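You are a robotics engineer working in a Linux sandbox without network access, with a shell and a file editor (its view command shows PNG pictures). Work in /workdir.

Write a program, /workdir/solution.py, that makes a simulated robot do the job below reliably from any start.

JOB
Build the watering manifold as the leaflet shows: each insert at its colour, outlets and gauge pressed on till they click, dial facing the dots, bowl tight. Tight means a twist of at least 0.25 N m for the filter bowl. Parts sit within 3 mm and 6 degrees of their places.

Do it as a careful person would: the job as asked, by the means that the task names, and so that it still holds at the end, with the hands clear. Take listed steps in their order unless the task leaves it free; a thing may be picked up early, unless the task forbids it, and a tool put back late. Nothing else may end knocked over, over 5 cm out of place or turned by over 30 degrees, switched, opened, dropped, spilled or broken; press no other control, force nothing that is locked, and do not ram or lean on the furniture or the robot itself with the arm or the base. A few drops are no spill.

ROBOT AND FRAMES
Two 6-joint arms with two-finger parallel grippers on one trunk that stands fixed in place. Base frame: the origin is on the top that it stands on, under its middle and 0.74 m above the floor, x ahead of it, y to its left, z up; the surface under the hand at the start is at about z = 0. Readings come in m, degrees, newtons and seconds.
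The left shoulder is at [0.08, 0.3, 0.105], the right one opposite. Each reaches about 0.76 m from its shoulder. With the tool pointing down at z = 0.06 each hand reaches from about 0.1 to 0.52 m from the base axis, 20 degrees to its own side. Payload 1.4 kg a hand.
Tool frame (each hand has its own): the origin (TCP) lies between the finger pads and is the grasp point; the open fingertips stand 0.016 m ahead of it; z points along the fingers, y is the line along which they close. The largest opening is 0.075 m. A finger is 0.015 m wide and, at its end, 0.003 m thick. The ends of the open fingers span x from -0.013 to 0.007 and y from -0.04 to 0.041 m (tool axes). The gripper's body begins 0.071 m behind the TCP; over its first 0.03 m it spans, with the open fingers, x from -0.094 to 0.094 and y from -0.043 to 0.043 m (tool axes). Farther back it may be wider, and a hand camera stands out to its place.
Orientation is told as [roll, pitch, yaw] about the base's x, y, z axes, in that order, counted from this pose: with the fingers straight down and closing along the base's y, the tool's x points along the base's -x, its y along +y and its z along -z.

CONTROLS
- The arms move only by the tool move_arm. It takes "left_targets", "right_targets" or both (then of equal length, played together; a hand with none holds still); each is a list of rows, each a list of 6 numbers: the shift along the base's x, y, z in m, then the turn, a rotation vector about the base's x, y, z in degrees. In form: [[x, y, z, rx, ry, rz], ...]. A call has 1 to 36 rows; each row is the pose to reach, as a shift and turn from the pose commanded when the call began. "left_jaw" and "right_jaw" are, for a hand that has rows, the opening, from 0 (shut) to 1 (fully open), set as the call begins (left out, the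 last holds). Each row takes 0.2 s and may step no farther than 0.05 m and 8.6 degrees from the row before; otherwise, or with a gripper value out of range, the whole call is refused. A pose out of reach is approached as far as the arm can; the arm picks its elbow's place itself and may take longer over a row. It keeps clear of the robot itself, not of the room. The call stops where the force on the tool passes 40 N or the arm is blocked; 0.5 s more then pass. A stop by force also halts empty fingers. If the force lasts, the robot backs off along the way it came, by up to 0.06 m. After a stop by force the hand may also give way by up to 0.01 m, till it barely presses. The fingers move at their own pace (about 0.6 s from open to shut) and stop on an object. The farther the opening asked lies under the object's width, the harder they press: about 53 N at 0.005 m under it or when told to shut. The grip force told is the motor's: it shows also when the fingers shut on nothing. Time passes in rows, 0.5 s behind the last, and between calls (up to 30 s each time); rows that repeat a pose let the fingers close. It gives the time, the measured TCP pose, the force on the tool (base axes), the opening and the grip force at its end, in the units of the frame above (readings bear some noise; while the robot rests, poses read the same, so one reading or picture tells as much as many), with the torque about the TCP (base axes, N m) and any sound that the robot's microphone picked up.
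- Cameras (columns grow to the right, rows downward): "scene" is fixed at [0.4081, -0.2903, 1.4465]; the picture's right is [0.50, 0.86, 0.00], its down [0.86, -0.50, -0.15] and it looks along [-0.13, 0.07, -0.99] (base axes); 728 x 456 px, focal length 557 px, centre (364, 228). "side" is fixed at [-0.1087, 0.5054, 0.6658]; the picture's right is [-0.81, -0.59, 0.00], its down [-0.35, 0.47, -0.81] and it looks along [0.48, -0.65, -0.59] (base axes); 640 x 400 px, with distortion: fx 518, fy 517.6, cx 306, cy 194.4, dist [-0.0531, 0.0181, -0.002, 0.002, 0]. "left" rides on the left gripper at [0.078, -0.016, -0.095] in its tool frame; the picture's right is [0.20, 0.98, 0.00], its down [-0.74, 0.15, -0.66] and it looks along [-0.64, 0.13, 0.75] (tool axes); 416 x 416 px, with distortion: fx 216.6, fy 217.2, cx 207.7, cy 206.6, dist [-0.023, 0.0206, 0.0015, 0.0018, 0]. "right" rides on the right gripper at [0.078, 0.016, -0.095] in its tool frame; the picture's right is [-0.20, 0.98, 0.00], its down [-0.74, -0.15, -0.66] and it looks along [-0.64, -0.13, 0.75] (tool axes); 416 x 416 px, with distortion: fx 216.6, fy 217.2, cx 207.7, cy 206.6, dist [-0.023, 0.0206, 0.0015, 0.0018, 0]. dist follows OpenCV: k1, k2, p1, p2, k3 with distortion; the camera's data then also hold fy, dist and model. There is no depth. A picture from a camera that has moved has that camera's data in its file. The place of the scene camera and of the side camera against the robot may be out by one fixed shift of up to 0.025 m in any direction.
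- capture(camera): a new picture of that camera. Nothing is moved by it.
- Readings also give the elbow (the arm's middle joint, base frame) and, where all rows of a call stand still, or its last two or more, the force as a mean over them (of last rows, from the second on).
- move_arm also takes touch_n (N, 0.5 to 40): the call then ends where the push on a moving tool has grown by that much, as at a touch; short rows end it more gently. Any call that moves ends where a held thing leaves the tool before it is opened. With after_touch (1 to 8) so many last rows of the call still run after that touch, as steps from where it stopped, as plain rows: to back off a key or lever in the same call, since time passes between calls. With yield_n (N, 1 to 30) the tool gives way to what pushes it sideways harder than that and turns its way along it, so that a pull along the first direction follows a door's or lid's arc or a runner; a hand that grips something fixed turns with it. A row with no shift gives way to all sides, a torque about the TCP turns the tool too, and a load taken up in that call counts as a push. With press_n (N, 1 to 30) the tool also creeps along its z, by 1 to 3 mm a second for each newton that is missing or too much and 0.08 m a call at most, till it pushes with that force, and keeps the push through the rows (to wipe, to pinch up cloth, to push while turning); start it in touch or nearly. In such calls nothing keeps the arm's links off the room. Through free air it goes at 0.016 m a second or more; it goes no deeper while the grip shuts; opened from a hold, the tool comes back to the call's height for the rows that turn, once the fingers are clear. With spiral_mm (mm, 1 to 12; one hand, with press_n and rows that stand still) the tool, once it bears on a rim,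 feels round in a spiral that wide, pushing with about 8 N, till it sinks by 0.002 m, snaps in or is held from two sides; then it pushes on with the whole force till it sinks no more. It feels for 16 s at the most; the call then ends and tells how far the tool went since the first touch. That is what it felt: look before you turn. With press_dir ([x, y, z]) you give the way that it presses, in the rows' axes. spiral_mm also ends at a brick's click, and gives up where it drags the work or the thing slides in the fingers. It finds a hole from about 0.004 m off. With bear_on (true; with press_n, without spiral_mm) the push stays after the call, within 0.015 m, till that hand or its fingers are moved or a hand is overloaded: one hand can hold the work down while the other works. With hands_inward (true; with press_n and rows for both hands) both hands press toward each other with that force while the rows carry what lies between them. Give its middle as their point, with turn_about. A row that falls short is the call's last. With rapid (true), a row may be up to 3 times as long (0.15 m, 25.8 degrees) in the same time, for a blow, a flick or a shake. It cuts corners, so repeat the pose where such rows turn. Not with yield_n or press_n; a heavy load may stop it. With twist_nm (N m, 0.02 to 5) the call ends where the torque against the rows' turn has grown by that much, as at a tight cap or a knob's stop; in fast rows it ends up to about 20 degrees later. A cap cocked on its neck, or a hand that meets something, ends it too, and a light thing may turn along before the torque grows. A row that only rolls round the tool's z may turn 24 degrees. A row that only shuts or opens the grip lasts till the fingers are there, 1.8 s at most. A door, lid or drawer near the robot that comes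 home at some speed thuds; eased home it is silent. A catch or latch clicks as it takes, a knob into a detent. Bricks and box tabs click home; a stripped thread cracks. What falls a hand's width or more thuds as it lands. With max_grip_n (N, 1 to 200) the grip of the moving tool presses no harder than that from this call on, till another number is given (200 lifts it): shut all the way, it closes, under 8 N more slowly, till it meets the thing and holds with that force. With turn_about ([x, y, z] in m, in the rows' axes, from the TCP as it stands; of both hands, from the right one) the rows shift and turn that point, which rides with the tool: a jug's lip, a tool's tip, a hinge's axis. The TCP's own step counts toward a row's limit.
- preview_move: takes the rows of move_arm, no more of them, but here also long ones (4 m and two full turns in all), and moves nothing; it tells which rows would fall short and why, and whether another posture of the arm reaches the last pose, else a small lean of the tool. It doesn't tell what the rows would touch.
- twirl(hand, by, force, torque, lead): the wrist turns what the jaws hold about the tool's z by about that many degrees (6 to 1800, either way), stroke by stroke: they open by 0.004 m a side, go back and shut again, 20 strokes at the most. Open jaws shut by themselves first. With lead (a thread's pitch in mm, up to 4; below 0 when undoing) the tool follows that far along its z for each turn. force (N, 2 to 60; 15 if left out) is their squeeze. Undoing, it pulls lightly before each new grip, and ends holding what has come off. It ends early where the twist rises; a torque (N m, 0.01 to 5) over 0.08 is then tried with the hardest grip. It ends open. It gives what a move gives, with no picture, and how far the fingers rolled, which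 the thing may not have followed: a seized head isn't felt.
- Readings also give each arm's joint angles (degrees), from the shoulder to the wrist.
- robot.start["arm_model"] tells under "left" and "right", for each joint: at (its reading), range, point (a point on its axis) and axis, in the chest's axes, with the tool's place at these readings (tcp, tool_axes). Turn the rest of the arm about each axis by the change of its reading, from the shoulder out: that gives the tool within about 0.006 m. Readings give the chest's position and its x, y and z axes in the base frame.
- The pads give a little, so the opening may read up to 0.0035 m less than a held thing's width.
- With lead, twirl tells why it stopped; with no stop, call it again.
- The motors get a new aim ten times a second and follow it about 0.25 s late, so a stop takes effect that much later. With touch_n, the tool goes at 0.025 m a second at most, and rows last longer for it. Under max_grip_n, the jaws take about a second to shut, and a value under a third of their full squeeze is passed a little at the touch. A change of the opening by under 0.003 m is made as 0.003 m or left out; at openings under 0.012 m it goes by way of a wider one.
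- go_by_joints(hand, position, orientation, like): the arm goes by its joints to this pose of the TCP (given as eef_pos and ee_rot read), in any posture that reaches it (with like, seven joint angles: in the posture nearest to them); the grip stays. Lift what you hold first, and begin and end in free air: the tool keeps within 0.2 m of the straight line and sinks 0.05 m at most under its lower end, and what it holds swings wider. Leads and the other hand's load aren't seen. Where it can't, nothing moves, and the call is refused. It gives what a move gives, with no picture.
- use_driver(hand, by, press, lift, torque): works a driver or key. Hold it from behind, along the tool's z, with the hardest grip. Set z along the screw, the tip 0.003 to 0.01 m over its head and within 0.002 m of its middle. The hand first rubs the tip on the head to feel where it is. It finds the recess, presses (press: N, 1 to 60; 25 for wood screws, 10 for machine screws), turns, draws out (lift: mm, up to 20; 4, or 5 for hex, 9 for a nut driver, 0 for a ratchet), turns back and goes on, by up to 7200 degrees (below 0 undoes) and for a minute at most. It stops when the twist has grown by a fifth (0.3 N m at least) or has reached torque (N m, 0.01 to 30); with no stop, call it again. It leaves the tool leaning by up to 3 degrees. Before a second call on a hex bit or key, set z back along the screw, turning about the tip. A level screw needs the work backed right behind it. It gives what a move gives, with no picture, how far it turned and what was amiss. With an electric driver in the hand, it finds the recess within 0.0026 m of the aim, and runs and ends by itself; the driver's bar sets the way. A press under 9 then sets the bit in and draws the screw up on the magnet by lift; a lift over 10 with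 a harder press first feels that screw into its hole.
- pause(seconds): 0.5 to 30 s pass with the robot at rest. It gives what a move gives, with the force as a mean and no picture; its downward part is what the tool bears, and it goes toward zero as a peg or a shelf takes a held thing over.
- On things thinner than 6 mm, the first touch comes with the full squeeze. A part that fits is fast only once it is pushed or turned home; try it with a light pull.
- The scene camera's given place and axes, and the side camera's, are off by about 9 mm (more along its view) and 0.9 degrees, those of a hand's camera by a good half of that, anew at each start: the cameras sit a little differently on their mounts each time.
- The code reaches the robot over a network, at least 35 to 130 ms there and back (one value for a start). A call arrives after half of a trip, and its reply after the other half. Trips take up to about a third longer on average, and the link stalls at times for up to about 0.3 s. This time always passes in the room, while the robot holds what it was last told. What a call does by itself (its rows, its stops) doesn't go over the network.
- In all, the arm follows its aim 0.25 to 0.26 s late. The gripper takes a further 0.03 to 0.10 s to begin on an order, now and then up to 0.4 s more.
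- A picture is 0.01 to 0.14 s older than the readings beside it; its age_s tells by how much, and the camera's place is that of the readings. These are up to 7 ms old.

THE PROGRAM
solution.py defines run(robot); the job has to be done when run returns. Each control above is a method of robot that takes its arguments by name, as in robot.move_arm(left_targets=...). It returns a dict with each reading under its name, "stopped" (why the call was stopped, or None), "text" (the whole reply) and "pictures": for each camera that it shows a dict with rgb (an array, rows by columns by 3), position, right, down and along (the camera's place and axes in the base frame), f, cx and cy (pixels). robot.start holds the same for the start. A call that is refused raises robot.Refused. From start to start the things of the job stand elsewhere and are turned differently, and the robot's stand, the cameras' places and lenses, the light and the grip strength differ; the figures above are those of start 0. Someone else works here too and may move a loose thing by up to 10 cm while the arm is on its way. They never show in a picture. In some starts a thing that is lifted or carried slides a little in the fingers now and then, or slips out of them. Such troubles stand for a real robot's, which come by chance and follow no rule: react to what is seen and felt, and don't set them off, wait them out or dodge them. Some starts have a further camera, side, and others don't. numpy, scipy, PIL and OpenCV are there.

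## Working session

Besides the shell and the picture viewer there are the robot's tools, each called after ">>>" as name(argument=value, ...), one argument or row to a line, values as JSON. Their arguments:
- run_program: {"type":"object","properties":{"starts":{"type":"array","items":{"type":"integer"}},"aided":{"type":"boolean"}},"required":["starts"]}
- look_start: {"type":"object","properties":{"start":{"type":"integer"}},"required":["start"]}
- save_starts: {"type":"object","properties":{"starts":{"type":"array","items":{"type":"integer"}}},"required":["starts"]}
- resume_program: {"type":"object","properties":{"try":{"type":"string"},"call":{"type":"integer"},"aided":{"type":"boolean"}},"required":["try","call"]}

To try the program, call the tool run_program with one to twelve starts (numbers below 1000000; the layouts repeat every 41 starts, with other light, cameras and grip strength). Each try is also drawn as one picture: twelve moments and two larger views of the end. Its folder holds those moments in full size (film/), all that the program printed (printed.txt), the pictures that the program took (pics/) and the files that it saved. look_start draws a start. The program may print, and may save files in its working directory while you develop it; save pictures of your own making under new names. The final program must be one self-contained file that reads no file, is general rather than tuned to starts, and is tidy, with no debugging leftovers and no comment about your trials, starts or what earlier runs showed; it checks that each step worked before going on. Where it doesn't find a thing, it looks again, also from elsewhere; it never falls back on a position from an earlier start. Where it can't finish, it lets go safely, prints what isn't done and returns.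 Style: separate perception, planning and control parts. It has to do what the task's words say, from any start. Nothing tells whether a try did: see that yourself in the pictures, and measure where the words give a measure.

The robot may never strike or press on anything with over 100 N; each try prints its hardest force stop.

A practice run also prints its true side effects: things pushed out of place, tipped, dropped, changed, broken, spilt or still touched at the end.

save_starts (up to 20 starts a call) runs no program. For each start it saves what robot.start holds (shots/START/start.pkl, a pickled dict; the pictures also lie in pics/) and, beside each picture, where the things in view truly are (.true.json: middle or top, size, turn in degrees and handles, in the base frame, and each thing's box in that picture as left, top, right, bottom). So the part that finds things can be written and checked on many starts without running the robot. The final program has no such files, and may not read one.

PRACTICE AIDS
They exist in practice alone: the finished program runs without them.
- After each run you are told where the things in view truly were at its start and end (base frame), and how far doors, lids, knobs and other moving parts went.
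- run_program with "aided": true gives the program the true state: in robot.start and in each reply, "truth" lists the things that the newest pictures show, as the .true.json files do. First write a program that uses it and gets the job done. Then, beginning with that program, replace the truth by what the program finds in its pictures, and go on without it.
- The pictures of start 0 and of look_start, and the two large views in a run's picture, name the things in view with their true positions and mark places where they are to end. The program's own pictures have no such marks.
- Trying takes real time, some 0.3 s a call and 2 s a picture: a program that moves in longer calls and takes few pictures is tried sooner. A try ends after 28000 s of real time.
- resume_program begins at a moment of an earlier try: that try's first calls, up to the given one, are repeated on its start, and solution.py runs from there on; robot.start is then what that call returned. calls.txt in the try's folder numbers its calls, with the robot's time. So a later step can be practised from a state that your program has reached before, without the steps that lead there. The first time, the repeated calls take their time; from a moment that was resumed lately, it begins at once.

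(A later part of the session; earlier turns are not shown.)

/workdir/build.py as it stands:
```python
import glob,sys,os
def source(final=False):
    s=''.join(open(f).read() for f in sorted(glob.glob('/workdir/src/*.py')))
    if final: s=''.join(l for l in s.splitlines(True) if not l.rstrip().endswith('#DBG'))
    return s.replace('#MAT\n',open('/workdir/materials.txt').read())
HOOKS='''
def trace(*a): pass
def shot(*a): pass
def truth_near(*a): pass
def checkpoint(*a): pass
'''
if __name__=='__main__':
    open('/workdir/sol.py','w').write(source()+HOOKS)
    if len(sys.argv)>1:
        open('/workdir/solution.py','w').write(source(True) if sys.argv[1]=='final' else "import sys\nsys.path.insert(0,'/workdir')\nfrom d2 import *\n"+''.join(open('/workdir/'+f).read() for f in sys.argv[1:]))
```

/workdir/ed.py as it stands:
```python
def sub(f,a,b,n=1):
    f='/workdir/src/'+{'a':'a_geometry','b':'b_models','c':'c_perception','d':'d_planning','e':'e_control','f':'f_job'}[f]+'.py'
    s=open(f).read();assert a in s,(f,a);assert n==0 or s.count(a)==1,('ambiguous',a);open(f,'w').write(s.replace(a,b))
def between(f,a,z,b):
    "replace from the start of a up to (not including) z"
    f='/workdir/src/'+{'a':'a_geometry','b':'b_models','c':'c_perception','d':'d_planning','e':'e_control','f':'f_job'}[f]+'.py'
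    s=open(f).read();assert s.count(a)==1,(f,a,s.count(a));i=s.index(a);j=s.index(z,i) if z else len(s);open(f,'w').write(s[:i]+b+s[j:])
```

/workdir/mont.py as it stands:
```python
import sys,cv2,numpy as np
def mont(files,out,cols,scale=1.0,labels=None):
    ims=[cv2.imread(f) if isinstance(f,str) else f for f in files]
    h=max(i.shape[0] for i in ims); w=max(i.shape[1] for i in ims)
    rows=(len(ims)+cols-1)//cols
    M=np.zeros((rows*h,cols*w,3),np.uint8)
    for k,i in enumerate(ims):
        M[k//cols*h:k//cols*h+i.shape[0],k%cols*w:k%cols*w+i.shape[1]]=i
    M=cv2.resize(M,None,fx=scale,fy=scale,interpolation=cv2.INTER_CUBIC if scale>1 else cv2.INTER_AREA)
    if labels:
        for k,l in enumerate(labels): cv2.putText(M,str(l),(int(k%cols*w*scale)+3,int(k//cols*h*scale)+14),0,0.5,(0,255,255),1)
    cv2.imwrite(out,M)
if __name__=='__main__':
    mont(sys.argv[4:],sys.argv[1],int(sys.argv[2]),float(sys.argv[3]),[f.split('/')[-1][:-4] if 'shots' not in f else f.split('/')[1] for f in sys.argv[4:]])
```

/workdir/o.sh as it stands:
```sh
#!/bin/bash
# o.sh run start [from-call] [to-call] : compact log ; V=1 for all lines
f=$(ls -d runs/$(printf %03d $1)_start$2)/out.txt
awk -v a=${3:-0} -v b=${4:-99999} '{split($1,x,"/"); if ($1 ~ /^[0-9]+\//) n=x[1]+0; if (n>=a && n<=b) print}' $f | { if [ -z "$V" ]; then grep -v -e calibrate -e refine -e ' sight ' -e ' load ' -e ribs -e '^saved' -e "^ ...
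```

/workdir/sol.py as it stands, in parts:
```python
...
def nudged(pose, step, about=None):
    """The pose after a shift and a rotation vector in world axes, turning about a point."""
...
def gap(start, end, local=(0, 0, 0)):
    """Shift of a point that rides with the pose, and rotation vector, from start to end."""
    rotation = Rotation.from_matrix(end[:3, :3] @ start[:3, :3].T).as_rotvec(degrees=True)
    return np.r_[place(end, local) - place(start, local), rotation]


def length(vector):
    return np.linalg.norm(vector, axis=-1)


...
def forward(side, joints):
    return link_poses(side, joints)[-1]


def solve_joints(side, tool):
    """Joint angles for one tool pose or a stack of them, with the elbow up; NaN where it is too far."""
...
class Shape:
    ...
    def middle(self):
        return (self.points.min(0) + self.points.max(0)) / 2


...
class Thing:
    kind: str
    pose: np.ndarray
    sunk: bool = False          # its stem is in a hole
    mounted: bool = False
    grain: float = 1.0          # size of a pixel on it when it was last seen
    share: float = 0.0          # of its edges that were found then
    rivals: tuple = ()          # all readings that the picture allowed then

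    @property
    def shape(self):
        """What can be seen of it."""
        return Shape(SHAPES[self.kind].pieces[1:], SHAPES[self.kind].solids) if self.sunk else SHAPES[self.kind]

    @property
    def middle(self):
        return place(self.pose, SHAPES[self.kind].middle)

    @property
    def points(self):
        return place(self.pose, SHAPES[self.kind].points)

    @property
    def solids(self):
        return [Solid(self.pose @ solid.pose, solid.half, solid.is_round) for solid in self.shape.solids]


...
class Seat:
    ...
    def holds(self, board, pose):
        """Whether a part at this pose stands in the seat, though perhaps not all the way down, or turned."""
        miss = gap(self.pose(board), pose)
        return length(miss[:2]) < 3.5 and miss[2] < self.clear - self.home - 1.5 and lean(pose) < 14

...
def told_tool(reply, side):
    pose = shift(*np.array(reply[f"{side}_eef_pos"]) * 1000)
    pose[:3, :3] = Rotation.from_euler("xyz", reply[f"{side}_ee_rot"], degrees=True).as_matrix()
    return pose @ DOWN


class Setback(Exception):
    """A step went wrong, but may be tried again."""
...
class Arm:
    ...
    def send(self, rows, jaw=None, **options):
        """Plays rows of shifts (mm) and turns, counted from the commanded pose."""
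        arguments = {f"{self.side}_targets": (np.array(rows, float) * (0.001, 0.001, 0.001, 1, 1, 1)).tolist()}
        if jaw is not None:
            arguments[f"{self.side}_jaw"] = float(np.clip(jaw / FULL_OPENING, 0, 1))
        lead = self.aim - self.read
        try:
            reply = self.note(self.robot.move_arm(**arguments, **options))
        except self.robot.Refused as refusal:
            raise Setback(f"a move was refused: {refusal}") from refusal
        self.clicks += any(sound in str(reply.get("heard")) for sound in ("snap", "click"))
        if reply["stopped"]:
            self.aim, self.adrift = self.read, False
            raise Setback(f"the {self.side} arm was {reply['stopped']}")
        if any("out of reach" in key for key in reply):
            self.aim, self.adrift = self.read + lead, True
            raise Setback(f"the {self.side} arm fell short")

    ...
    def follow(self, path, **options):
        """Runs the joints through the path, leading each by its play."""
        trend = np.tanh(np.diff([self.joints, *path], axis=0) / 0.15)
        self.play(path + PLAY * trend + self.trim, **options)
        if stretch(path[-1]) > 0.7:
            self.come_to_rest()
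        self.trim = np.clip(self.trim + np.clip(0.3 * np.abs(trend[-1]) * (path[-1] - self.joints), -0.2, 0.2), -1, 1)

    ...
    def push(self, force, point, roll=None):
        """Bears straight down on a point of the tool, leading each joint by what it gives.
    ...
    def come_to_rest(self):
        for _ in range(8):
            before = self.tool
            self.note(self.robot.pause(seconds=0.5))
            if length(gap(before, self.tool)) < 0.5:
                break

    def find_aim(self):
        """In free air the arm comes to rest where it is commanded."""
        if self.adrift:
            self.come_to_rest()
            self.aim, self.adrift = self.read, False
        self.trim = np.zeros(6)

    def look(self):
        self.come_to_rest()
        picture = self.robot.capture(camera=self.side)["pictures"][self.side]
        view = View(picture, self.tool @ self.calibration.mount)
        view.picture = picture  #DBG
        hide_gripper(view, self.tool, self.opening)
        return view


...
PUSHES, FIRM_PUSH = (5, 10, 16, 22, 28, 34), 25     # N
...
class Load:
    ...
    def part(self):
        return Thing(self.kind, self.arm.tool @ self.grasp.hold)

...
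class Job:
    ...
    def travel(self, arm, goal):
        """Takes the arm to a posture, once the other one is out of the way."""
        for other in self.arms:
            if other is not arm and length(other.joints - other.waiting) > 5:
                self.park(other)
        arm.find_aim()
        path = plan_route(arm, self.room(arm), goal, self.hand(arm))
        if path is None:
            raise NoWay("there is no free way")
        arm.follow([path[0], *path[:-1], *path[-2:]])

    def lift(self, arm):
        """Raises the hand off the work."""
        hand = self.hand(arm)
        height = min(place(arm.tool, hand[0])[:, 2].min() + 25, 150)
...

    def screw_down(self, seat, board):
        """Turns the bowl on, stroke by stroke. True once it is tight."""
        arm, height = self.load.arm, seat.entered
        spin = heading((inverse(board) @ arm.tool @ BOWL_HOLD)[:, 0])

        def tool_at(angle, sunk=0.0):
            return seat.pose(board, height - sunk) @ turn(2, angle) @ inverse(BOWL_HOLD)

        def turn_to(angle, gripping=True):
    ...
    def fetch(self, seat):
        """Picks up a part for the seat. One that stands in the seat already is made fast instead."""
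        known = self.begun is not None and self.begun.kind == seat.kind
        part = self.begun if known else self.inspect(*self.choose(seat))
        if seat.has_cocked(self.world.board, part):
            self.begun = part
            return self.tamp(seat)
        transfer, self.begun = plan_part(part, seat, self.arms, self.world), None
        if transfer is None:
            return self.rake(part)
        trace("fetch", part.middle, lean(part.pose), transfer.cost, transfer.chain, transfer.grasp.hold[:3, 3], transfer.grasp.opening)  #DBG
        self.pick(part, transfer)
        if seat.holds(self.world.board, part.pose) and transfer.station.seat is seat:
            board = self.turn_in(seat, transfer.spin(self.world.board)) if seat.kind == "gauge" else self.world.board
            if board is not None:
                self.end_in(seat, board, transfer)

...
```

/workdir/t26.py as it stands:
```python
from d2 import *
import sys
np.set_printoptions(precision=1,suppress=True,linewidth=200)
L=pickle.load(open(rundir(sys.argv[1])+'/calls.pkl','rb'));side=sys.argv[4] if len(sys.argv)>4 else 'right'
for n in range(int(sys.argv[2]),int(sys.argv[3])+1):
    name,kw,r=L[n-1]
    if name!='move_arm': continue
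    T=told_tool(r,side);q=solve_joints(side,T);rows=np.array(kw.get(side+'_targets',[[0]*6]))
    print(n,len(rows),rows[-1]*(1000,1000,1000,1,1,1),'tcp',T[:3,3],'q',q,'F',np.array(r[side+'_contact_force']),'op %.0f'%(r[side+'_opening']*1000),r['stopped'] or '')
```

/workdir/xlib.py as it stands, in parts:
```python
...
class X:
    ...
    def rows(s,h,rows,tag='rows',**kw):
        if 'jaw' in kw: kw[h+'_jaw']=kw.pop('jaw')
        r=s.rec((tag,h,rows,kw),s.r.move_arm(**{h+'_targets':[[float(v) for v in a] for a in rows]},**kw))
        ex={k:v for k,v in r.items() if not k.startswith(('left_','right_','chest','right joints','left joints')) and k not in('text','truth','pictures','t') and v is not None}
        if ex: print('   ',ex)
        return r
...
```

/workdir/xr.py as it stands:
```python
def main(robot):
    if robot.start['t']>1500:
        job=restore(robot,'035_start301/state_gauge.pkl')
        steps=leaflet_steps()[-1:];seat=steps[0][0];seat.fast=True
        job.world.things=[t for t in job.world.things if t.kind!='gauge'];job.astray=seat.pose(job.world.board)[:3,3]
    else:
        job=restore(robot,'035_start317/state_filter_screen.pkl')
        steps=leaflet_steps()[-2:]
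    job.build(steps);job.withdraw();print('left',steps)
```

```bash
cd /workdir; cat > t33.py <<'E'
# drift of the believed command against the readings in free air: t33.py GLOB [v]
from d2 import *
import sys
for d in sorted(glob.glob('runs/'+sys.argv[1])):
    try: L=pickle.load(open(d+'/calls.pkl','rb'))
    except Exception: continue
    P={};rows=[];adrift={}
    for n,(name,kw,r) in enumerate(L,1):
        if 'right_eef_pos' not in r: continue
        for side in('left','right'):
            T=told_tool(r,side)
            if side not in P: P[side]=T;continue
            t=kw.get(side+'_targets')
            if t is None:
                if name=='pause' and adrift.get(side): P[side]=T;adrift[side]=False
                continue
            P[side]=nudged(P[side],np.array(t[-1])*(1000,1000,1000,1,1,1))
            if r.get('stopped'): P[side]=T
            if any('out of reach' in k for k in r): adrift[side]=True
            if len(t)>8 and len(t)<36 and r[side+'_grasp_force']<1 and not adrift.get(side):
                rows.append((n,side,solve_joints(side,P[side])-solve_joints(side,T),solve_joints(side,T),[k for k in r if 'leant' in k or 'reach' in k or 'short' in k]))
    if len(sys.argv)>2:
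        for x in rows: print(x[0],x[1][0],x[2].round(1),x[3].round(),x[4])
    out=[]
    for side in('left','right'):
        A=np.array([x[2] for x in rows if x[1]==side])
        if len(A)>5:
            M=np.array([np.nanmedian(A[i:i+6],0) for i in range(len(A)-5)]);k=np.abs(M).max(1).argmax();out+=[side[0],M[k].round(1),[x[0] for x in rows if x[1]==side][k]]
    print(d[5:],*out)
E
./py t33.py '035_start301' v | tail -62 | cut -c1-120; ./py t33.py '03[45]_*'
```

```text
154 r [-0.2  0.9  0.1  0.  -0.4  0.3] [ 21.  44.  63.  45. -23. 107.] []
157 r [ 0.3 -1.3  0.4 -0.5  0.7 -0.3] [37. 50. 55. 43. 23. 67.] []
161 r [ 0.1  1.3 -1.4  0.5 -0.1 -0.3] [32. 59. 38. 42. -7. -1.] []
223 r [ 0.6 -0.1 -1.4  0.7  1.2  1.2] [ 41.  43.  64.  49.  -4. 103.] []
227 r [-0.1  0.5 -3.5  2.4 -1.  -0.2] [ 54.  48.  56.  53.  -1. -96.] []
232 r [ 0.2 -1.7  1.9 -2.3  0.6  0.4] [52. 55. 44. 46. 17. 27.] []
328 r [-0.6  0.4 -5.   3.4 -1.9 -0.8] [ 68.  52.  57.  53.  29. -80.] []
331 r [-0.9  1.6 -6.7  5.  -2.8 -1. ] [ 49.  45.  58.  57. -20. -95.] []
336 r [ 0.2  0.4 -0.8 -0.6  0.7  0.2] [53. 54. 43. 54. 11. 27.] []
385 r [ 1.6 -0.8 -2.1  1.  -0.2  1.2] [-57. -34. 107.  79.   0.  -1.] []
386 l [-0.2  0.1 -2.8  1.5 -0.5 -0.1] [ -15.   48.   56.   50.    1. -101.] []
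390 l [-0.2 -0.3 -2.2  1.2 -0.2  0.6] [-21.  51.  58.  27.  -6.  -6.] []
430 l [ 0.2 -0.2 -1.2  0.5  0.2  1. ] [-46. -13. 119.  39.  10.  15.] []
433 l [ 0.2 -0.6 -0.6  0.8 -0.   1.1] [-49.  37.  74.  44.  -9.  82.] []
438 l [-0.5  0.8 -1.5  1.1  0.  -0.1] [ 20. -35. 105.  80.  -1.  -0.] []
439 r [-0.2  0.4 -1.5  0.4 -2.2  0.4] [ 24.  39.  75.  45. -29. -38.] []
466 r [ 0.1  2.1 -3.6  4.6 -1.8 -1.3] [ -13.   34.   87.   74.  -48. -104.] []
514 r [-0.3 -0.7 -1.1 -0.3 -0.4 -0.5] [ 49.   9. 101.  39.  -3.   3.] []
517 r [-1.   3.5 -8.   5.9 -3.  -0.6] [ 29.  46.  61.  48.   1. -96.] []
521 r [ 0.5  1.  -2.2  0.3  2.   0.6] [23. 56. 45. 50. 11. 52.] []
550 r [ 1.8  1.5 -3.   4.3  2.5  3. ] [  8.  15. 115.  61.  45. 105.] []
603 r [-0.1 -0.3 -0.1 -1.6 -0.3 -0.1] [ 44.   6. 109.  24.  -3.   3.] []
607 r [ 0.4 -1.3 -0.5 -1.   1.3  0.2] [48. 30. 75. 56.  9. 33.] []
626 r [ 1.4 -0.9 -1.9  0.9 -0.3  1. ] [-56. -34. 107.  79.   0.  -1.] []
627 l [-0.3  1.  -1.2  1.   0.1 -0.2] [   1.   32.   83.   37.   22. -101.] []
631 l [-0.1 -1.3 -0.5  0.8  0.7  0.7] [-7. 49. 61. 36. 26. 35.] []
640 l [-0.2 -0.3 -1.4  0.8 -0.6 -0.3] [-10.  37.  64.  53.  -3. -85.] []
644 l [-0.1  2.  -4.3  2.5 -0.   0.4] [-9. 57. 43. 37. -4. -4.] []
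689 l [-0.7  0.3 -1.4  1.2 -0.1  0. ] [ 20. -35. 105.  79.  -0.  -0.] []
690 r [ 0.1 -1.   2.3 -3.1 -0.1  0.3] [23. 54. 52. 22. -2.  3.] []
732 r [ 0.4 -1.8  2.7 -2.9  0.5 -0.1] [26. 67. 29. 50. 10. 19.] []
761 r [ 1.1 -0.3 -0.2 -0.5  2.2  0. ] [ 25.  22. 105.  28.  31.  50.] []
815 r [ 0.   2.  -8.5  6.7 -0.8 -0.5] [42. 43. 57. 53. 21. 42.] []
863 r [-0.1 -0.2 -1.   0.8  1.   3.6] [84. 34. 75. 74. -8. 79.] []
868 r [ 0.1 -0.5 -1.2  1.7  1.7  3.6] [ 90.  26.  91.  64.  -4. 107.] []
911 r [-1.5  2.2 -5.3  4.5 -2.3  0.7] [ 60.   6. 105.  58. -34. -67.] []
914 r [-1.9 -0.7 -1.7  0.5 -1.9  1.8] [ 77.  -9. 121.  37.   9.  17.] []
918 r [-1.8  2.  -4.3  3.5 -1.9  1.3] [ 80.  21.  88.  71.  -1. -49.] []
932 r [-0.2 -1.2 -1.2  1.8 -0.   3.9] [ 24.  15. 118.  81. -21.  29.] []
936 r [-1.  -1.  -2.1  1.5  0.5  2.1] [ 64. -25. 134.  66.   6.  53.] []
1019 r [-2.   3.4 -6.7  4.9 -2.6  0.5] [ 64.   1.  96.  68. -21. -50.] []
1022 r [-0.4  0.6 -3.3  2.  -1.6  3.3] [-55. -36. 108.  78.   2.  -3.] []
1023 l [-0.6  0.5 -1.1  1.   0.2 -0.2] [-38. -15. 127.  71.   3. -31.] []
1028 l [-0.6  0.  -0.8  1.1 -0.1 -0.6] [-11.  -2. 136.  70.  22. -39.] []
1054 l [-0.6  0.7 -1.6  1.5 -0.2 -0.1] [ 20. -35. 106.  79.  -0.  -0.] []
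1055 r [-0.6 -0.1 -1.8  1.5 -1.6  2.6] [ 12.   4. 115.  52.  -1.  -2.] []
1111 r [-1.1  2.  -6.1  4.9 -0.7  2. ] [  79.   11.  100.   69.   -2. -112.] []
1126 r [-1.1  2.  -6.   5.  -0.8  1.9] [  78.   11.   99.   70.   -2. -111.] []
1141 r [-1.1  2.  -6.1  5.1 -0.8  1.9] [  78.   11.   99.   70.   -2. -111.] []
1156 r [-1.1  2.1 -6.   4.9 -0.8  2.1] [  78.   11.   99.   70.   -2. -111.] []
1171 r [-1.3  2.  -6.3  5.4 -1.   1.7] [  78.   11.  100.   69.   -2. -111.] []
1186 r [-1.   2.  -5.9  5.  -0.8  2.1] [  78.   11.   99.   70.   -2. -111.] []
1214 r [-0.7  0.4 -3.3  2.4 -2.1  2.7] [-54. -35. 108.  78.   2.  -3.] []
1215 l [-0.4  0.6 -0.5  0.9  0.1  0.6] [-6. 27. 83. 73. -2. 25.] []
1218 l [-0.2 -0.3 -0.9  0.9 -0.3 -0.2] [  -6.   13.   92.   79.  -14. -110.] []
1222 l [-0.2  0.7 -1.   1.1  0.4  0.7] [-17.   1. 122.  56.  -1. -32.] []
1246 l [-0.4  1.3 -1.3  0.7 -0.5 -0.4] [-49.  56.  50.  79.  32. -77.] []
1283 l [-0.4  0.8 -2.3  1.3 -0.3 -0.5] [ 20. -35. 106.  79.  -0.   0.] []
1284 r [ 0.3 -0.7 -2.6  1.4  1.   3.7] [62. 23. 79. 79.  8. 79.] []
1311 r [-1.7  1.8 -4.9  2.9 -2.4  1.3] [ 57.   4.  94.  64. -15. -33.] []
1315 r [ 0.3  0.3 -3.3  2.3 -1.2  3.4] [-55. -35. 108.  78.   1.  -3.] []
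035_start301 l [-0.2  0.5 -1.4  1.  -0.  -0.1] 438 r [-1.1  2.  -6.   4.9 -1.2  2. ] 1019
034_start246 l [ 0.2  0.1 -1.2  0.9  0.1 -0.6] 903 r [ 0.  -0.   1.  -0.7 -0.  -0.1] 691
034_start247 r [ 0.  -0.2  1.  -0.6 -0.3  0. ] 493
034_start248 r [ 0.   1.1 -0.3  0.1  0.3 -0.1] 228
034_start249 r [ 0.1  0.9  0.5 -0.7  0.3 -0. ] 394
034_start251 l [ 0.2  0.7 -1.8  0.6 -0.7 -0.2] 657 r [ 0.1  1.  -0.2  0.1  0.3  0.2] 128
034_start253 r [ 0.1 -0.2  0.9 -0.6  0.   0.2] 36
034_start260 l [ 0.1 -1.5  0.9 -0.5 -0.2 -0. ] 365 r [-1.9  1.5 -5.7  4.9 -2.3 -1.8] 1135
034_start265 r [ 0.   1.   0.1 -0.3  0.3  0. ] 445
034_start271 r [ 0.  -1.3  1.  -0.9 -0.3  0. ] 666
034_start272 r [-0.  -0.9  1.2 -0.8 -0.1 -0.2] 255
034_start282 l [ 0.2  0.7 -1.   0.8 -0.4  0.3] 719 r [-0.1  1.  -0.1 -0.   0.2  0. ] 133
034_start286 r [ 0.1 -1.   0.6 -0.4  0.1  0.2] 36
035_start295 r [ 0.   1.2 -0.1 -0.4  0.4 -0.2] 498
035_start300 r [-0.3 -1.2  0.8 -0.4  0.  -0.6] 805
035_start301 l [-0.2  0.5 -1.4  1.  -0.  -0.1] 438 r [-1.1  2.  -6.   4.9 -1.2  2. ] 1019
035_start303 l [-0.2 -0.4 -0.4  0.2 -0.5  0.1] 665 r [-0.  -0.9  0.5 -0.3  0.  -0. ] 176
035_start306 r [ 0.2  0.4  1.  -0.6  0.1  0.2] 175
035_start309 r [ 0.1 -0.2  1.  -0.8  0.3 -0.1] 406
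035_start310 r [ 0.   1.  -0.  -0.1 -0.  -0.2] 39
035_start317 l [ 0.  -0.3  0.7 -0.4 -0.   0.8] 683 r [ 0.1  0.8  0.4 -0.5  0.   0.2] 275
035_start318 r [-0.3 -0.9  0.8 -0.5 -0.  -0.7] 675
035_start319 r [ 0.1 -0.3  1.6 -0.8  0.2 -0. ] 570
035_start324 r [ 0.  -1.3  1.1 -0.8  0.1 -0.3] 39
035_start326 l [ 0.3 -0.6 -0.   0.7  0.3  0. ] 689 r [ 0.1 -0.9  1.2 -0.8 -0.   0.1] 89
```

```bash
cd /workdir; ./py t33.py '035_start301' v | head -24 | cut -c1-120; grep -a "   # " runs/035_start301/out.txt | grep -v "snap" | cut -c1-220 | head -20; echo; grep -a "   # " runs/034_start260/out.txt | grep -v "snap" | cut -c1-220 | head -20; ./py t33.py '034_start260' v | grep " r " | head -60 | cut -c1-100
```

```text
3 r [ 0.2 -0.3  0.3 -0.1 -0.2  0.1] [54.  4. 90. 72. -9.  3.] []
9 r [-0.2  1.  -0.1  0.4 -0.4 -0.3] [67. 26. 66. 80. 33. 59.] []
13 r [-0.3  0.6 -0.6 -0.3 -0.8 -1. ] [ 34.  39.  46.  81. -11.  14.] []
17 r [-0.3 -0.5  0.2  0.  -0.6  0.3] [ 16.  12.  93.  67. -39.  67.] []
20 r [ 0.2 -0.2  0.3 -0.4  0.3 -0.3] [ 46. -26. 119.  60. -25. -81.] []
23 r [ 0.1  0.6 -0.3  0.   0.3 -0.4] [ 65.   9.  88.  76. -13. -92.] []
26 r [-0.   0.5 -0.7 -0.2 -0.3 -0.2] [  25.   15.   81.   69.  -30. -104.] []
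29 r [0.  0.4 0.1 0.2 0.5 0.1] [ 70.  13.  98.  50.  36. -81.] []
32 r [ 0.2 -0.1  0.4  0.  -0.1  0.4] [ 35. -35. 105.  80.   0.  -0.] []
35 r [-0.2  0.1 -0.3 -0.1 -0.3 -0.5] [-55. -35. 105.  80.   0.   1.] []
38 l [-0.6  0.5 -1.5  0.6 -0.6  0. ] [-64.  -5.  99.  72.  -8.   2.] []
41 l [ 0.   0.8 -1.9  1.2  0.1 -0.1] [-31.  24.  65.  83.  10. -54.] []
44 l [ 0.2 -0.4 -0.8  1.1  0.3  0.1] [-10.  11. 101.  50.  37. -80.] []
50 l [-0.2  1.7 -3.2  2.4 -0.7 -0.6] [ -59.   28.   66.   80.  -35. -101.] []
53 l [ 0.1 -0.6 -0.4  0.4  0.5  0.6] [-24.  24.  61.  79.  17.  58.] []
56 l [-0.2  0.3 -1.1  0.5 -0.6  0.7] [-48.  29.  64.  78. -15.  89.] []
59 l [-0.5 -0.2  0.1 -0.2  0.3  0.3] [-65. -34. 125.  64.   7.  99.] []
62 l [ 0.5  0.3 -1.5  1.   0.7  0.7] [-27. -29. 122.  68.  30. 105.] []
65 l [ 0.3  0.2 -0.   0.3 -0.   0.3] [-23.  10. 105.  64.  -5.  91.] []
68 l [-0.2  0.3 -0.2  0.6 -0.3 -0.3] [ -8.   6. 107.  52.  -8. -28.] []
72 l [-0.2  0.7 -0.7  0.7  0.2  0.3] [-9. 21. 94. 64. -0.  2.] []
108 l [-0.7  0.4 -0.9  0.6 -0.2 -0.2] [ 20. -35. 105.  80.  -0.   0.] []
109 r [ 0.2 -0.6  0.7 -0.4 -0.3  0.1] [ 46.  39.  62.  65. -23.  53.] []
112 r [ 0.1 -1.3  1.4 -1.3  0.5 -0.1] [69. 42. 60. 66. 29. 68.] []
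    # 192 move_arm {'stopped': 'stopped in row 3 (right hand): the arm was blocked; the commanded pose is now the measured one'}
    # 265 move_arm {'stopped': 'stopped in row 3 (right hand): the arm was blocked; the commanded pose is now the measured one'}
    # 288 move_arm {'stopped': 'stopped in row 1 (right hand): the arm was blocked; the commanded pose is now the measured one'}
    # 320 move_arm {'stopped': 'stopped in row 3 (right hand): the arm was blocked; the commanded pose is now the measured one'}
    # 376 move_arm {'stopped': 'stopped in row 3 (right hand): the arm was blocked; the commanded pose is now the measured one'}
    # 806 move_arm {'stopped': 'stopped in row 3 (right hand): the arm was blocked; the commanded pose is now the measured one'}
    # 832 move_arm {'stopped': 'stopped in row 1 (right hand): the force on the tool passed its limit at 56 N (the readings are from after the stop); the commanded pose is now the measured one'}

    # 197 move_arm {'stopped': 'stopped in row 3 (right hand): the arm was blocked; the commanded pose is now the measured one'}
    # 280 move_arm {'stopped': 'stopped in row 3 (right hand): the arm was blocked; the commanded pose is now the measured one'}
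    # 356 move_arm {'stopped': 'stopped in row 3 (right hand): the arm was blocked; the commanded pose is now the measured one'}
3 r [ 0.3 -0.4  0.1 -0.1 -0.1  0.1] [56.  6. 87. 72. -9.  3.] []
9 r [-0.5  1.1 -0.1  0.3 -0.5 -0. ] [68. 28. 63. 82. 33. 58.] []
12 r [-0.3 -0.5  0.1 -0.3 -0.7  0.1] [42. 27. 65. 80. -4. 92.] []
15 r [-0.2 -0.6  0.3 -0.  -0.6 -0.2] [ 18.  13.  92.  67. -39.  68.] []
18 r [ 0.3 -0.3  0.3 -0.3  0.3 -0.4] [ 49. -25. 119.  59. -24. -79.] []
21 r [ 0.1  0.7 -0.8  0.6  0.3 -0.7] [ 66.  10.  87.  76. -13. -92.] []
24 r [-0.1  0.4 -0.5 -0.2 -0.5 -0.2] [  27.   16.   80.   69.  -29. -103.] []
27 r [ 0.   0.7  0.2 -0.2  0.3  0.2] [ 71.  13.  97.  50.  36. -81.] []
30 r [-0.5 -0.1  0.2  0.3 -0.6 -0. ] [ 36. -35. 105.  80.   1.   0.] []
33 r [-0.4  0.2 -0.   0.1 -0.2 -0.4] [-55. -35. 105.  80.   0.   0.] []
110 r [ 0.2 -0.6  0.2 -0.3 -0.2  0.3] [ 46.  40.  61.  66. -23.  52.] []
113 r [ 0.2 -1.1  0.9 -0.8  0.6  0.4] [69. 42. 59. 66. 29. 67.] []
117 r [-0.1 -0.3 -0.4  0.2 -0.4 -0.5] [61. 42. 63. 52. -1.  7.] []
155 r [-0.1  0.9  0.1  0.1 -0.3  0.2] [ 20.  44.  64.  45. -23. 107.] []
159 r [ 0.2 -1.4  0.8 -1.   0.4 -0.5] [37. 50. 53. 44. 23. 68.] []
163 r [ 0.1  0.9 -0.5  0.2 -0.3 -0.4] [33. 59. 38. 42. -1.  6.] []
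206 r [-0.3  1.8 -3.3  2.5 -1.6 -0.7] [ 38.  20.  86.  59. -32. -98.] []
209 r [-0.1 -0.6  0.  -1.2 -0.5  0.7] [ 42.  18.  90.  42. -13. -13.] []
237 r [ 0.7 -0.2 -2.7  1.7  1.7  1.1] [ 41.  43.  65.  48.  -5. 103.] []
240 r [-0.2  0.8 -4.1  2.7 -1.3 -0.3] [ 54.  47.  57.  52.  -0. -96.] []
244 r [ 0.2 -1.6  1.  -1.8  0.4  0.3] [50. 52. 52. 39. 11. 19.] []
312 r [-0.2  0.5 -3.2  2.  -0.9 -0. ] [ 64.  48.  58.  53.  17. -80.] []
315 r [ 0.5 -0.1 -1.7  0.7  1.   1. ] [ 52.  42.  63.  57.  17. 103.] []
319 r [ 0.   0.5 -0.3 -1.1 -0.4  0. ] [53. 53. 44. 53. 11. 24.] []
364 r [ 1.9 -1.3 -1.8  1.   0.2  1.4] [-57. -34. 107.  79.  -0.  -1.] []
415 r [ 1.   0.2 -0.7 -0.8  2.1  0.8] [22. 57. 44. 51. 11. 54.] []
443 r [ 1.9  1.4 -2.6  3.8  2.9  2.8] [ 32.   7. 125.  52.  45.  96.] []
448 r [ 2.5 -0.3 -2.5  2.5  2.1  2.9] [ -7.   3. 118.  62.  -9.  90.] []
453 r [ 2.   1.1 -2.1  3.3  3.1  2.9] [ 31.   4. 127.  52.  45.  96.] []
506 r [-0.1 -1.3 -0.5 -0.9 -0.1 -0.1] [ 49.   9. 100.  41.  -3.   3.] []
511 r [ 0.3 -0.9 -1.2 -0.3  1.2  0.8] [50. 35. 65. 72.  2. 29.] []
530 r [ 1.3  1.8 -5.6  3.7  2.8  1.9] [ 11.  52.  55.  77. -30.  89.] []
534 r [-0.2  1.  -2.5  0.8 -1.6 -0. ] [ 29.  48.  55.  64. -14. -37.] []
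564 r [ 2.   1.7 -3.   4.   3.1  3. ] [ 32.   7. 125.  52.  45.  96.] []
617 r [-0.  -0.3 -0.1 -1.6  0.1  0.1] [ 44.   6. 109.  24.  -3.   3.] []
622 r [ 0.3 -0.3 -0.6 -0.8  1.3  0.6] [47. 28. 76. 54.  7. 27.] []
641 r [ 0.3  0.3 -0.8 -1.3  1.8  0.5] [42. 45. 60. 28.  7. 36.] []
646 r [-0.1 -1.5  0.7 -3.5 -1.4  0.8] [ 18.  60.  43.  29. -17.  -9.] []
650 r [ 0.6 -1.4  0.8 -3.   1.1  0.5] [28. 58. 46. 27. 13. 15.] []
758 r [ 0.2 -0.6  0.5 -1.8 -1.   0.9] [ 11.  12. 125.  -1. -15.  -9.] []
813 r [-0.2 -1.3 -0.5 -1.4 -0.8 -0. ] [ 38.  26.  77.  47. -12. -12.] []
817 r [ 0.6 -2.3 -0.2 -1.2  1.4  0.6] [43. 42. 57. 63.  8. 29.] []
838 r [ 1.3  2.6 -6.6  5.2  3.3  0.9] [ 11.  50.  57.  46. -26. 107.] []
904 r [ 0.7  1.1 -3.6  3.8  2.7  1.2] [ 89.  25.  93.  62.  -5. 106.] []
947 r [-1.8  0.4 -3.1  2.5 -3.5 -1.6] [ 61.   8. 102.  60. -33. -65.] []
950 r [-0.2 -1.5 -0.7 -0.9  0.9  0.2] [ 76.  -8. 119.  39.   7.  18.] []
954 r [-1.3  0.2 -2.2  1.6 -2.3 -1.4] [ 79.  24.  85.  73.  -0. -38.] []
968 r [ 1.3 -1.7 -2.   1.5  0.8  2.4] [ 23.  16. 119.  81. -22.  31.] []
972 r [ 1.6 -0.4 -2.2  1.2  2.4  1.7] [ 61. -25. 134.  66.   4.  52.] []
1052 r [ 1.9 -1.4 -2.   1.2  0.1  2.1] [-57. -34. 107.  79.  -0.  -2.] []
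1079 r [ 0.7 -1.3 -0.7 -0.  -0.1  1. ] [ 11.   5. 114.  53.  -3.  -0.] []
1135 r [-1.8  1.5 -5.7  4.9 -2.3 -1.7] [  79.   11.  100.   69.   -0. -112.] []
1150 r [-1.9  1.5 -5.6  4.9 -2.3 -1.7] [  79.   11.   99.   70.   -1. -111.] []
1165 r [-1.9  1.5 -5.4  4.8 -2.4 -1.8] [  79.   11.   99.   70.   -1. -111.] []
1180 r [-1.9  1.8 -6.   5.1 -2.2 -1.9] [  79.   11.  100.   70.   -1. -111.] []
1195 r [-1.9  1.7 -6.   5.2 -2.1 -1.6] [  79.   11.  100.   70.   -1. -112.] []
1210 r [-2.   1.5 -5.7  5.  -2.2 -2.1] [  79.   11.   99.   70.   -1. -111.] []
1234 r [-1.2  1.6 -4.9  4.5 -2.6 -0.9] [ 77.  27.  87.  38.  12. -96.] []
1240 r [ 0.2 -2.1  0.4 -1.7  0.8 -0. ] [69. 43. 62. 48. 16. 33.] []
1246 r [-1.1  1.6 -4.9  4.6 -3.1 -0.9] [ 77.  28.  87.  38.  12. -96.] []
```

```bash
cd /workdir; V=1 ./o.sh 35 301 775 862 | grep -v "refine\|agreement" | cut -c1-200; ./py t26.py 35:301 822 836 | cut -c1-170
```

```text
776/1199s load [0.1 -0.3 -0.1 0 -3 -0.] 55 0.663 28.1
776/1199s deliver 3.92 ((r 50 0))
779/1205s load [0.3 -0.3 0.1 0.1 -0.5 0.1] 52 0.65 28.1
779/1205s sight (157 0.957 [-0.6 0 0.3 0 -0.1 0.1])
782/1208s load [0.4 -0.3 0 0.4 -0.5 0.4] 47 0.588 28.1
782/1208s sight (162 0.959 [0.9 -0.6 0.1 0 -0.1 -0.1])
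789/1214s load [0.4 -0.3 -0.1 0.3 -0.3 0.3] 35 0.438 28.1
789/1214s sight (146 0.954 [-0.2 -0.1 0.6 0 0 0.])
794/1219s aligned [-1.8 0.2 -14.1 2.4 -1.2 -3.3]
801/1226s lowered [-2.7 3.5 9.] [1.9 -2.3 3.6]
802/1228s push 5 [-2 2.1 -3.1] 5.85 [4.4 1.4 7.6]
803/1229s push 10 [-1.9 3.3 -4.6] 8.96 [3.1 0.5 15.1]
804/1230s push 16 [-2.2 3.1 -7.5] 10.8 [1.1 0.4 20.5]
805/1231s push 18.8 [-2.7 3.3 -9.4] 12.6 [1.5 1.2 23.1]
 # 806 move_arm {'stopped': 'stopped in row 3 (right hand): the arm was blocked; the commanded pose is now the measured one'}
809/1236s load [0.5 -0.3 -1.7 0 -11.9 0.3] 65 0.707 28.1
809/1236s sight (138 0.965 [-0.9 1.4 -0.9 -0.4 -0.1 0.2])
809/1236s fastened [0.2 0.5 1.6]
813/1240s sight (149 0.974 [-0.8 0.8 0.6 -0.2 -0.3 0.2])
813/1240s verify outlet at the green dot [0.2 0.2 0 0.6 -0.2 0.7] 83 0.755 ((insert [475 42 59.] 2 17) (outlet [475 42 70.] 0 -66))
813/1240s fetch [486.7 35.4 69.] 0.597 4.76 ((r -34 0)) [15.8 0 34.9] 43
818/1250s pregrasp [2.8 -1.2 0.9 -0.5 -0.5 -0.8] 43 0.741
826/1258s reached [0 0.] [-0.3 2.1 -10.7 3.9 -5 1.9] [1.6 2.7 0.5]
827/1259s gripped 28.1
828/1261s push 5 [2.5 -0.2 -1.3] 5.8 [4.2 5.6 14.1]
829/1262s push 10 [2.1 0.3 -2.5] 7.59 [6.6 3.2 18.9]
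830/1263s push 16 [-2 0.3 -6.6] 8.45 [10.2 7.2 25.7]
831/1264s push 22 [-3.7 0.2 -12.1] 9.45 [12.3 6.9 30.]
 # 832 move_arm {'stopped': 'stopped in row 1 (right hand): the force on the tool passed its limit at 56 N (the readings are from after the stop); the commanded pose is n
835/1268s load [0.2 0 0.1 -0.1 0.1 0.1] 1 0.143 30.2
835/1268s sight None
835/1268s fastened [1.9 5.1 0.4]
840/1273s sight None
840/1273s verify outlet at the green dot [0.1 0 1 0 -0.4 2.8] 17 0.85 ((insert [475 42 59.] 2 17) (outlet [475 42 70.] 0 -71))
840/1273s fetch [486.6 35.4 70.] 0.364 4.64 ((r -34 0)) [15.8 0 34.9] 43
845/1279s pregrasp [1.1 -0.8 -0.8 0 -0.8 2.5] 65 0.833
853/1287s reached [0 0.] [-1 -0.4 -2.6 -0.9 0 1.4] [1.7 2.5 0.]
854/1289s gripped 28.4
855/1290s push 5 [1.4 -1.8 -2.5] 2.37 [2.3 1.5 10.8]
856/1291s push 10 [0.5 -2.2 -4.6] 3.85 [-2 -1.9 14.]
 # 857 move_arm {'heard': 'snap'}
857/1293s push 16 [-2 -2.6 -6.2] 4.09 [-0.1 -2.8 19.2]
862/1298s sight (47 0.855 [0.2 -1.1 1.1 0.6 0.1 0.5])
862/1298s verify outlet at the green dot [0.5 2.2 -0.9 4.5 -1.3 10.6] 22 0.423 ((insert [475 42 59.] 2 17) (outlet [475 42 69.] 0 -68))
saved outlet_green_dot 862
862/1298s ===== seal ring
822 1 [-0.2 -0.4 -8.7  0.  -0.1  0.9] tcp [473.   33.9  74.5] q [42.8 38.1 69.4 41.1 21.6 39.4] F [3.6 3.8 1.2] op 43 
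823 1 [  0.5   0.3 -15.9  -2.3   4.4  -2.5] tcp [472.6  33.   66.7] q [42.6 42.2 62.9 47.8 21.5 41.4] F [-1.   0.  -0.1] op 43 
824 1 [-0.6  0.6  6.5  1.6 -2.5  1.3] tcp [473.   34.2  58.5] q [42.6 41.4 66.5 43.9 21.3 40.8] F [3.7 3.7 0.6] op 43 
825 1 [ 0.2 -0.7  0.2  0.6 -0.9  0.7] tcp [474.4  35.3  63.9] q [42.5 39.5 69.2 40.8 21.  40.3] F [2.7 3.7 1.7] op 43 
826 1 [ 0.5 -0.7 -1.   0.5 -0.7  0.7] tcp [475.1  37.8  66.2] q [42.5 38.1 71.7 37.6 20.4 39.7] F [1.6 2.7 0.5] op 43 
827 1 [0. 0. 0. 0. 0. 0.] tcp [475.   35.3  65.7] q [42.5 38.  71.9 37.9 21.  40.2] F [1.5 3.5 1.6] op 28 
828 3 [-20.5 -11.9 -47.6  -3.2   3.8  -1.1] tcp [472.3  36.2  63.3] q [42.9 35.9 76.7 33.3 21.8 41.4] F [ 4.2  5.6 14.1] op 28 
829 3 [-23.1 -12.9 -30.1  -2.6   3.8  -0.1] tcp [471.4  36.2  61.8] q [43.  34.4 80.2 29.6 21.9 41.8] F [ 6.6  3.2 18.9] op 28 
830 3 [-28.2 -19.9 -31.6  -3.8   5.7   0.4] tcp [468.7  33.9  57.7] q [42.8 33.3 83.1 27.3 21.1 42.2] F [10.2  7.2 25.7] op 29 
831 3 [-31.5 -24.3 -27.   -4.1   6.9   0.1] tcp [467.5  32.8  52.3] q [42.4 32.9 85.1 25.5 20.1 42.9] F [12.3  6.9 30. ] op 30 
832 3 [-30.8 -24.6 -22.2  -4.1   6.9  -0.5] tcp [472.8  36.6  64.2] q [41.9 32.2 84.2 25.3 19.3 45.7] F [2.2 5.  3.5] op 30 stopped in row 1 (right hand): the force on th
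833 3 [0. 0. 0. 0. 0. 0.] tcp [473.   36.5  64.5] q [41.9 32.2 84.2 25.4 19.3 45.7] F [1.7 2.1 3.7] op 30 
836 1 [0. 0. 0. 0. 0. 0.] tcp [473.4  37.9  65.2] q [42.  32.2 84.3 24.8 19.3 45.1] F [1.5 0.6 2.7] op 43 
```

```bash
cd /workdir; cat > /tmp/a.py <<'E'
from d2 import *
R=[]
for d in sorted(glob.glob('runs/03[345]_*')):
    try: L=pickle.load(open(d+'/calls.pkl','rb'))
    except Exception: continue
    if any(r.get('stopped') for _,_,r in L): print(d,[ (n,r['stopped'][25:70]) for n,(_,_,r) in enumerate(L,1) if r.get('stopped')]);continue
    P={};last=None
    for n,(name,kw,r) in enumerate(L,1):
        if 'right_eef_pos' not in r: continue
        for side in('left','right'):
            T=told_tool(r,side)
            if side not in P: P[side]=T;continue
            t=kw.get(side+'_targets')
            if t is None: continue
            if len(t)>8 and len(last[1].get(side+'_targets',[]))<36 and abs(t[-1][5])<200:
                g=gap(P[side],told_tool(last[0],side));R.append([length(g[:3]),length(g[3:])])
            P[side]=nudged(P[side],np.array(t[-1])*(1000,1000,1000,1,1,1))
        last=r,kw
print(np.percentile(R,[50,90,99,99.9],axis=0),len(R))
E
./py /tmp/a.py | cut -c1-250
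```

```text
runs/033_start114 [(872, 'and): the held thing left the tool; the comma'), (922, 'and): the held thing left the tool; the comma')]
runs/034_start260 [(197, 'and): the arm was blocked; the commanded pose'), (280, 'and): the arm was blocked; the commanded pose'), (356, 'and): the arm was blocked; the commanded pose')]
runs/035_start300 [(923, 'and): the held thing left the tool; the comma')]
runs/035_start301 [(192, 'and): the arm was blocked; the commanded pose'), (265, 'and): the arm was blocked; the commanded pose'), (288, 'and): the arm was blocked; the commanded pose'), (320, 'and): the arm was blocked; the commanded pose'), (376, '
runs/035_start309 [(423, 'and): the held thing left the tool; the comma')]
runs/035_start310 [(447, 'and): the held thing left the tool; the comma')]
[[ 4.47  0.72]
 [ 8.39  1.13]
 [12.9   1.65]
 [18.18  2.29]] 2559
```

```bash
cd /workdir; cat > /tmp/e.py <<'E'
from ed import *
sub('e','''            self.aim, self.adrift = self.read, False
            raise Setback(f"the {self.side} arm was {reply['stopped']}")''','''            self.aim, self.adrift = self.read, True
            raise Setback(f"the {self.side} arm was {reply['stopped']}")''')
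between('e','    def find_aim(self):','    def look(self):','''    @property
    def is_off_aim(self):
        return self.adrift or length(gap(forward(self.side, self.aim), forward(self.side, self.read))[3:]) > 2

    def find_aim(self):
        """Finds the aim again if it was lost, as at a stop: in free air the arm comes to rest where it is commanded."""
        if self.is_off_aim:
            self.come_to_rest()
        if self.is_off_aim:
            self.aim, self.adrift = self.read, False
        self.trim = np.zeros(6)

''')
sub('f','''        arm.follow([path[0], *path[:-1], *path[-2:]])
''','''        arm.follow([path[0], *path[:-1], *path[-2:]])
        if arm.is_off_aim:
            arm.find_aim()
            arm.follow([goal])
''')
sub('f','''    def screw_down(self, seat, board):''','''    def pull_off(self, seat):
        """Pulls the part in the hand straight up, harder step by step, till it comes off its seat."""
        arm, foot, start = self.load.arm, self.load.grasp.hold[:3, 3], self.load.part.middle
        for force in PUSHES:
            if self.load.part.middle[2] < start[2] + 15:
                arm.push(-force, foot)
        seat.fast = False

    def screw_down(self, seat, board):''')
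sub('f','''        if seat.holds(self.world.board, part.pose) and transfer.station.seat is seat:
''','''        if seat.kind == "gauge" and seat.fast:
            self.pull_off(seat)     # once it has clicked, it doesn't turn
        elif seat.holds(self.world.board, part.pose) and transfer.station.seat is seat:
''')
E
./py /tmp/e.py; python3 build.py x0.py xr.py; python3 lint.py sol.py | grep -v "unused local" | head
```

```text
unused globals ['run', 'insert_shape', 'SHALLOW', 'TILTS']
stored never read {'picture'}
long lines [1305, 1997, 2438, 2571, 2896]
```

>>> resume_program(
  try="035_start301",
  call=1314,
  aided=true,
)

```text
start 301: the program ran to its end; ended at 1985 s after 64 calls; force stops 0; side effects: none; picture: runs/038_start301/film.png
truly, at the start (base frame, m): blue flow insert middle [0.382, 0.254, 0.014], turned -143.0 degrees; yellow flow insert middle [0.297, 0.153, 0.014], turned 105.0 degrees; red flow insert middle [0.579, 0.054, 0.014], turned 66.0 degrees; white flow insert middle [0.458, 0.156, 0.02], turned 1.0 degrees; green flow insert middle [0.416, 0.155, 0.02], turned 1.0 degrees; filter screen middle [0.123, -0.144, 0.035], turned -142.0 degrees; seal ring middle [0.011, 0.122, 0.011], turned 3.0 degrees; barbed outlet middle [0.611, -0.058, 0.015], turned 154.0 degrees; barbed outlet middle [0.726, 0.007, 0.015], turned -100.0 degrees; barbed outlet middle [0.488, -0.036, 0.016], turned -109.0 degrees; barbed outlet middle [0.644, 0.088, 0.015], turned -14.0 degrees; barbed outlet middle [0.627, 0.173, 0.015], turned 130.0 degrees; filter bowl middle [0.144, 0.186, 0.025], turned 33.0 degrees; pressure gauge middle [0.285, 0.214, 0.01], turned -77.0 degrees; leaflet middle [0.401, 0.409, 0.133],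 turned -1.0 degrees; insert strip middle [0.458, 0.156, 0.009], turned 1.0 degrees
truly, at the end (base frame, m): seal ring middle [0.156, 0.042, 0.045], turned 97.0 degrees; barbed outlet middle [0.375, 0.042, 0.069], turned -103.0 degrees; barbed outlet middle [0.475, 0.042, 0.069], turned -68.0 degrees; barbed outlet middle [0.325, 0.042, 0.069], turned -35.0 degrees; barbed outlet middle [0.275, 0.042, 0.069], turned 76.0 degrees; barbed outlet middle [0.425, 0.042, 0.069], turned -109.0 degrees; filter bowl middle [0.155, 0.042, 0.087], turned 180.0 degrees; pressure gauge middle [0.22, 0.042, 0.079], turned 0.0 degrees; leaflet middle [0.401, 0.409, 0.133], turned -1.0 degrees; ring rest middle [0.009, 0.122, 0.006], turned 4.0 degrees; insert strip middle [0.457, 0.152, 0.009], turned 1.0 degrees
```

```bash
cd /workdir; V=1 ./o.sh 38 301 | grep -v "refine\|agreement\|dial" | cut -c1-200; for n in 1305 1997 2438 2571 2896; do sed -n ${n}p sol.py | grep -v "#DBG" | cut -c1-140; done
```

```text
1314/0s ===== gauge
1320/1912s sight (26 1 [-0.4 0.4 0.4 0 -0.1 0.2])
1320/1912s verify gauge [0 -0.2 0.7 -0.1 0 7.5] 67 0.736 ((gauge [220 42 79.] 0 7))
1323/1918s sight (170 0.885 [0.4 0.8 -1.1 0.2 0.1 -0.])
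1323/1918s verify gauge [0.3 0 1.6 -0.2 0 7.5] 96 0.78 ((gauge [220 42 79.] 0 7))
1323/1918s fetch [232 37.5 79.] 0.153 2.68 ((r -12 0)) [8.4 0 54.] 33
1328/1924s pregrasp [-0.3 0.2 1 -0.7 -0.1 -0.8] 42.6 0.807
1331/1928s reached [0 0.] [-0.4 -0.7 1.3 -0.2 -0.2 0.2] [-0.6 0.8 0.1]
1332/1929s gripped 19.4
 # 1335 move_arm {'heard': 'pop'}
1338/1935s load [1.1 0.1 0 0.5 0.4 0.2] 81.5 0.835 19.1
1338/1935s deliver 2.47 ((r -13 0))
1342/1940s load [0.5 0.1 -0.6 0.9 -0.1 -0.5] 50.9 0.804 19.1
1342/1940s sight (41 0.745 [0.3 0.9 1 0.1 0.1 -0.])
1345/1942s load [0.3 0.1 -0.7 1 0 -0.7] 48 0.755 19.1
1345/1942s sight (39 0.672 [0.2 -0.1 0 0.1 0.3 -0.1])
1352/1947s load [-0.3 0.2 -1.2 1.1 0.3 -1.1] 40.8 0.648 19.1
1352/1947s sight (40 0.727 [0.2 0.1 0.3 0.1 0 0.])
1356/1951s aligned [-0.7 0.4 -0.1 -0.3 0.3 0.2]
1358/1953s feel 1.5 [-2.8 1.3 14.7] [0.8 2.8 5.5]
1360/1957s feel 2.5 [-2.5 1.1 14.5] [0 2.4 4.]
1364/1963s lowered [0.1 -0.3 3.5] [1.1 1.6 3.9]
1365/1964s push 5 [0.4 -1 2.8] 0.2 [0.7 -0.3 5.]
1366/1965s push 10 [0.5 -1.5 2.] 0.313 [0.3 0.1 10.]
1367/1966s push 16 [0.4 -2.3 0.8] 0.644 [0.4 -0.2 16.2]
 # 1368 move_arm {'heard': 'snap'}
1368/1968s push 22 [-0.4 -2.2 -0.7] 0.988 [0.6 -0.8 21.4]
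1376/1978s sight (118 0.908 [-0.4 0 0.2 -0.1 0.2 0.2])
1376/1978s verify gauge [-0.3 0 1.1 -0.1 0 -0.3] 79 0.59 ((gauge [220 42 79.] 0 0))
saved gauge 1376
left [[]]
END 1378 1985.2 2.010981177
```

```bash
cd /workdir
cp -r src src_bak39; python3 build.py final; python3 lint.py solution.py | grep -v "unused local"; grep -n "DBG\|trace(\|shot(\|checkpoint\|truth\|open(" solution.py | head; wc solution.py; sed -n 1,48p solution.py | cut -c1-160
```

```text
unused globals ['run', 'insert_shape', 'SHALLOW', 'TILTS']
stored never read set()
long lines []
  2957  17517 141170 solution.py
"""Builds the watering manifold as its leaflet shows.

The order is the leaflet's: inserts, outlets, seal ring, filter screen, bowl, gauge.
The file has these parts: geometry, models, perception, planning, control and the job.
Lengths are in mm and angles in degrees; a pose is a 4 x 4 matrix. The world frame is the
robot's base frame with the bench top at z = 0.
"""
import contextlib
import copy
import functools
import itertools
from dataclasses import dataclass, field, replace

import cv2
import numpy as np
from scipy.optimize import least_squares
from scipy.spatial.transform import Rotation

cv2.setNumThreads(1)

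# ======================================================================================
# Geometry
# ======================================================================================

UP = np.array([0.0, 0.0, 1.0])
RAD = np.pi / 180


def shift(x=0.0, y=0.0, z=0.0):
    pose = np.eye(4)
    pose[:3, 3] = x, y, z
    return pose


def turn(axis, angle):
    """Pose turned about the x (0), y (1) or z (2) axis."""
    i, j = (axis + 1) % 3, (axis + 2) % 3
    pose = np.eye(4)
    pose[i, i] = pose[j, j] = np.cos(angle * RAD)
    pose[j, i] = np.sin(angle * RAD)
    pose[i, j] = -pose[j, i]
    return pose


def flat(x, y, yaw, z=0.0):
    return shift(x, y, z) @ turn(2, yaw)
```

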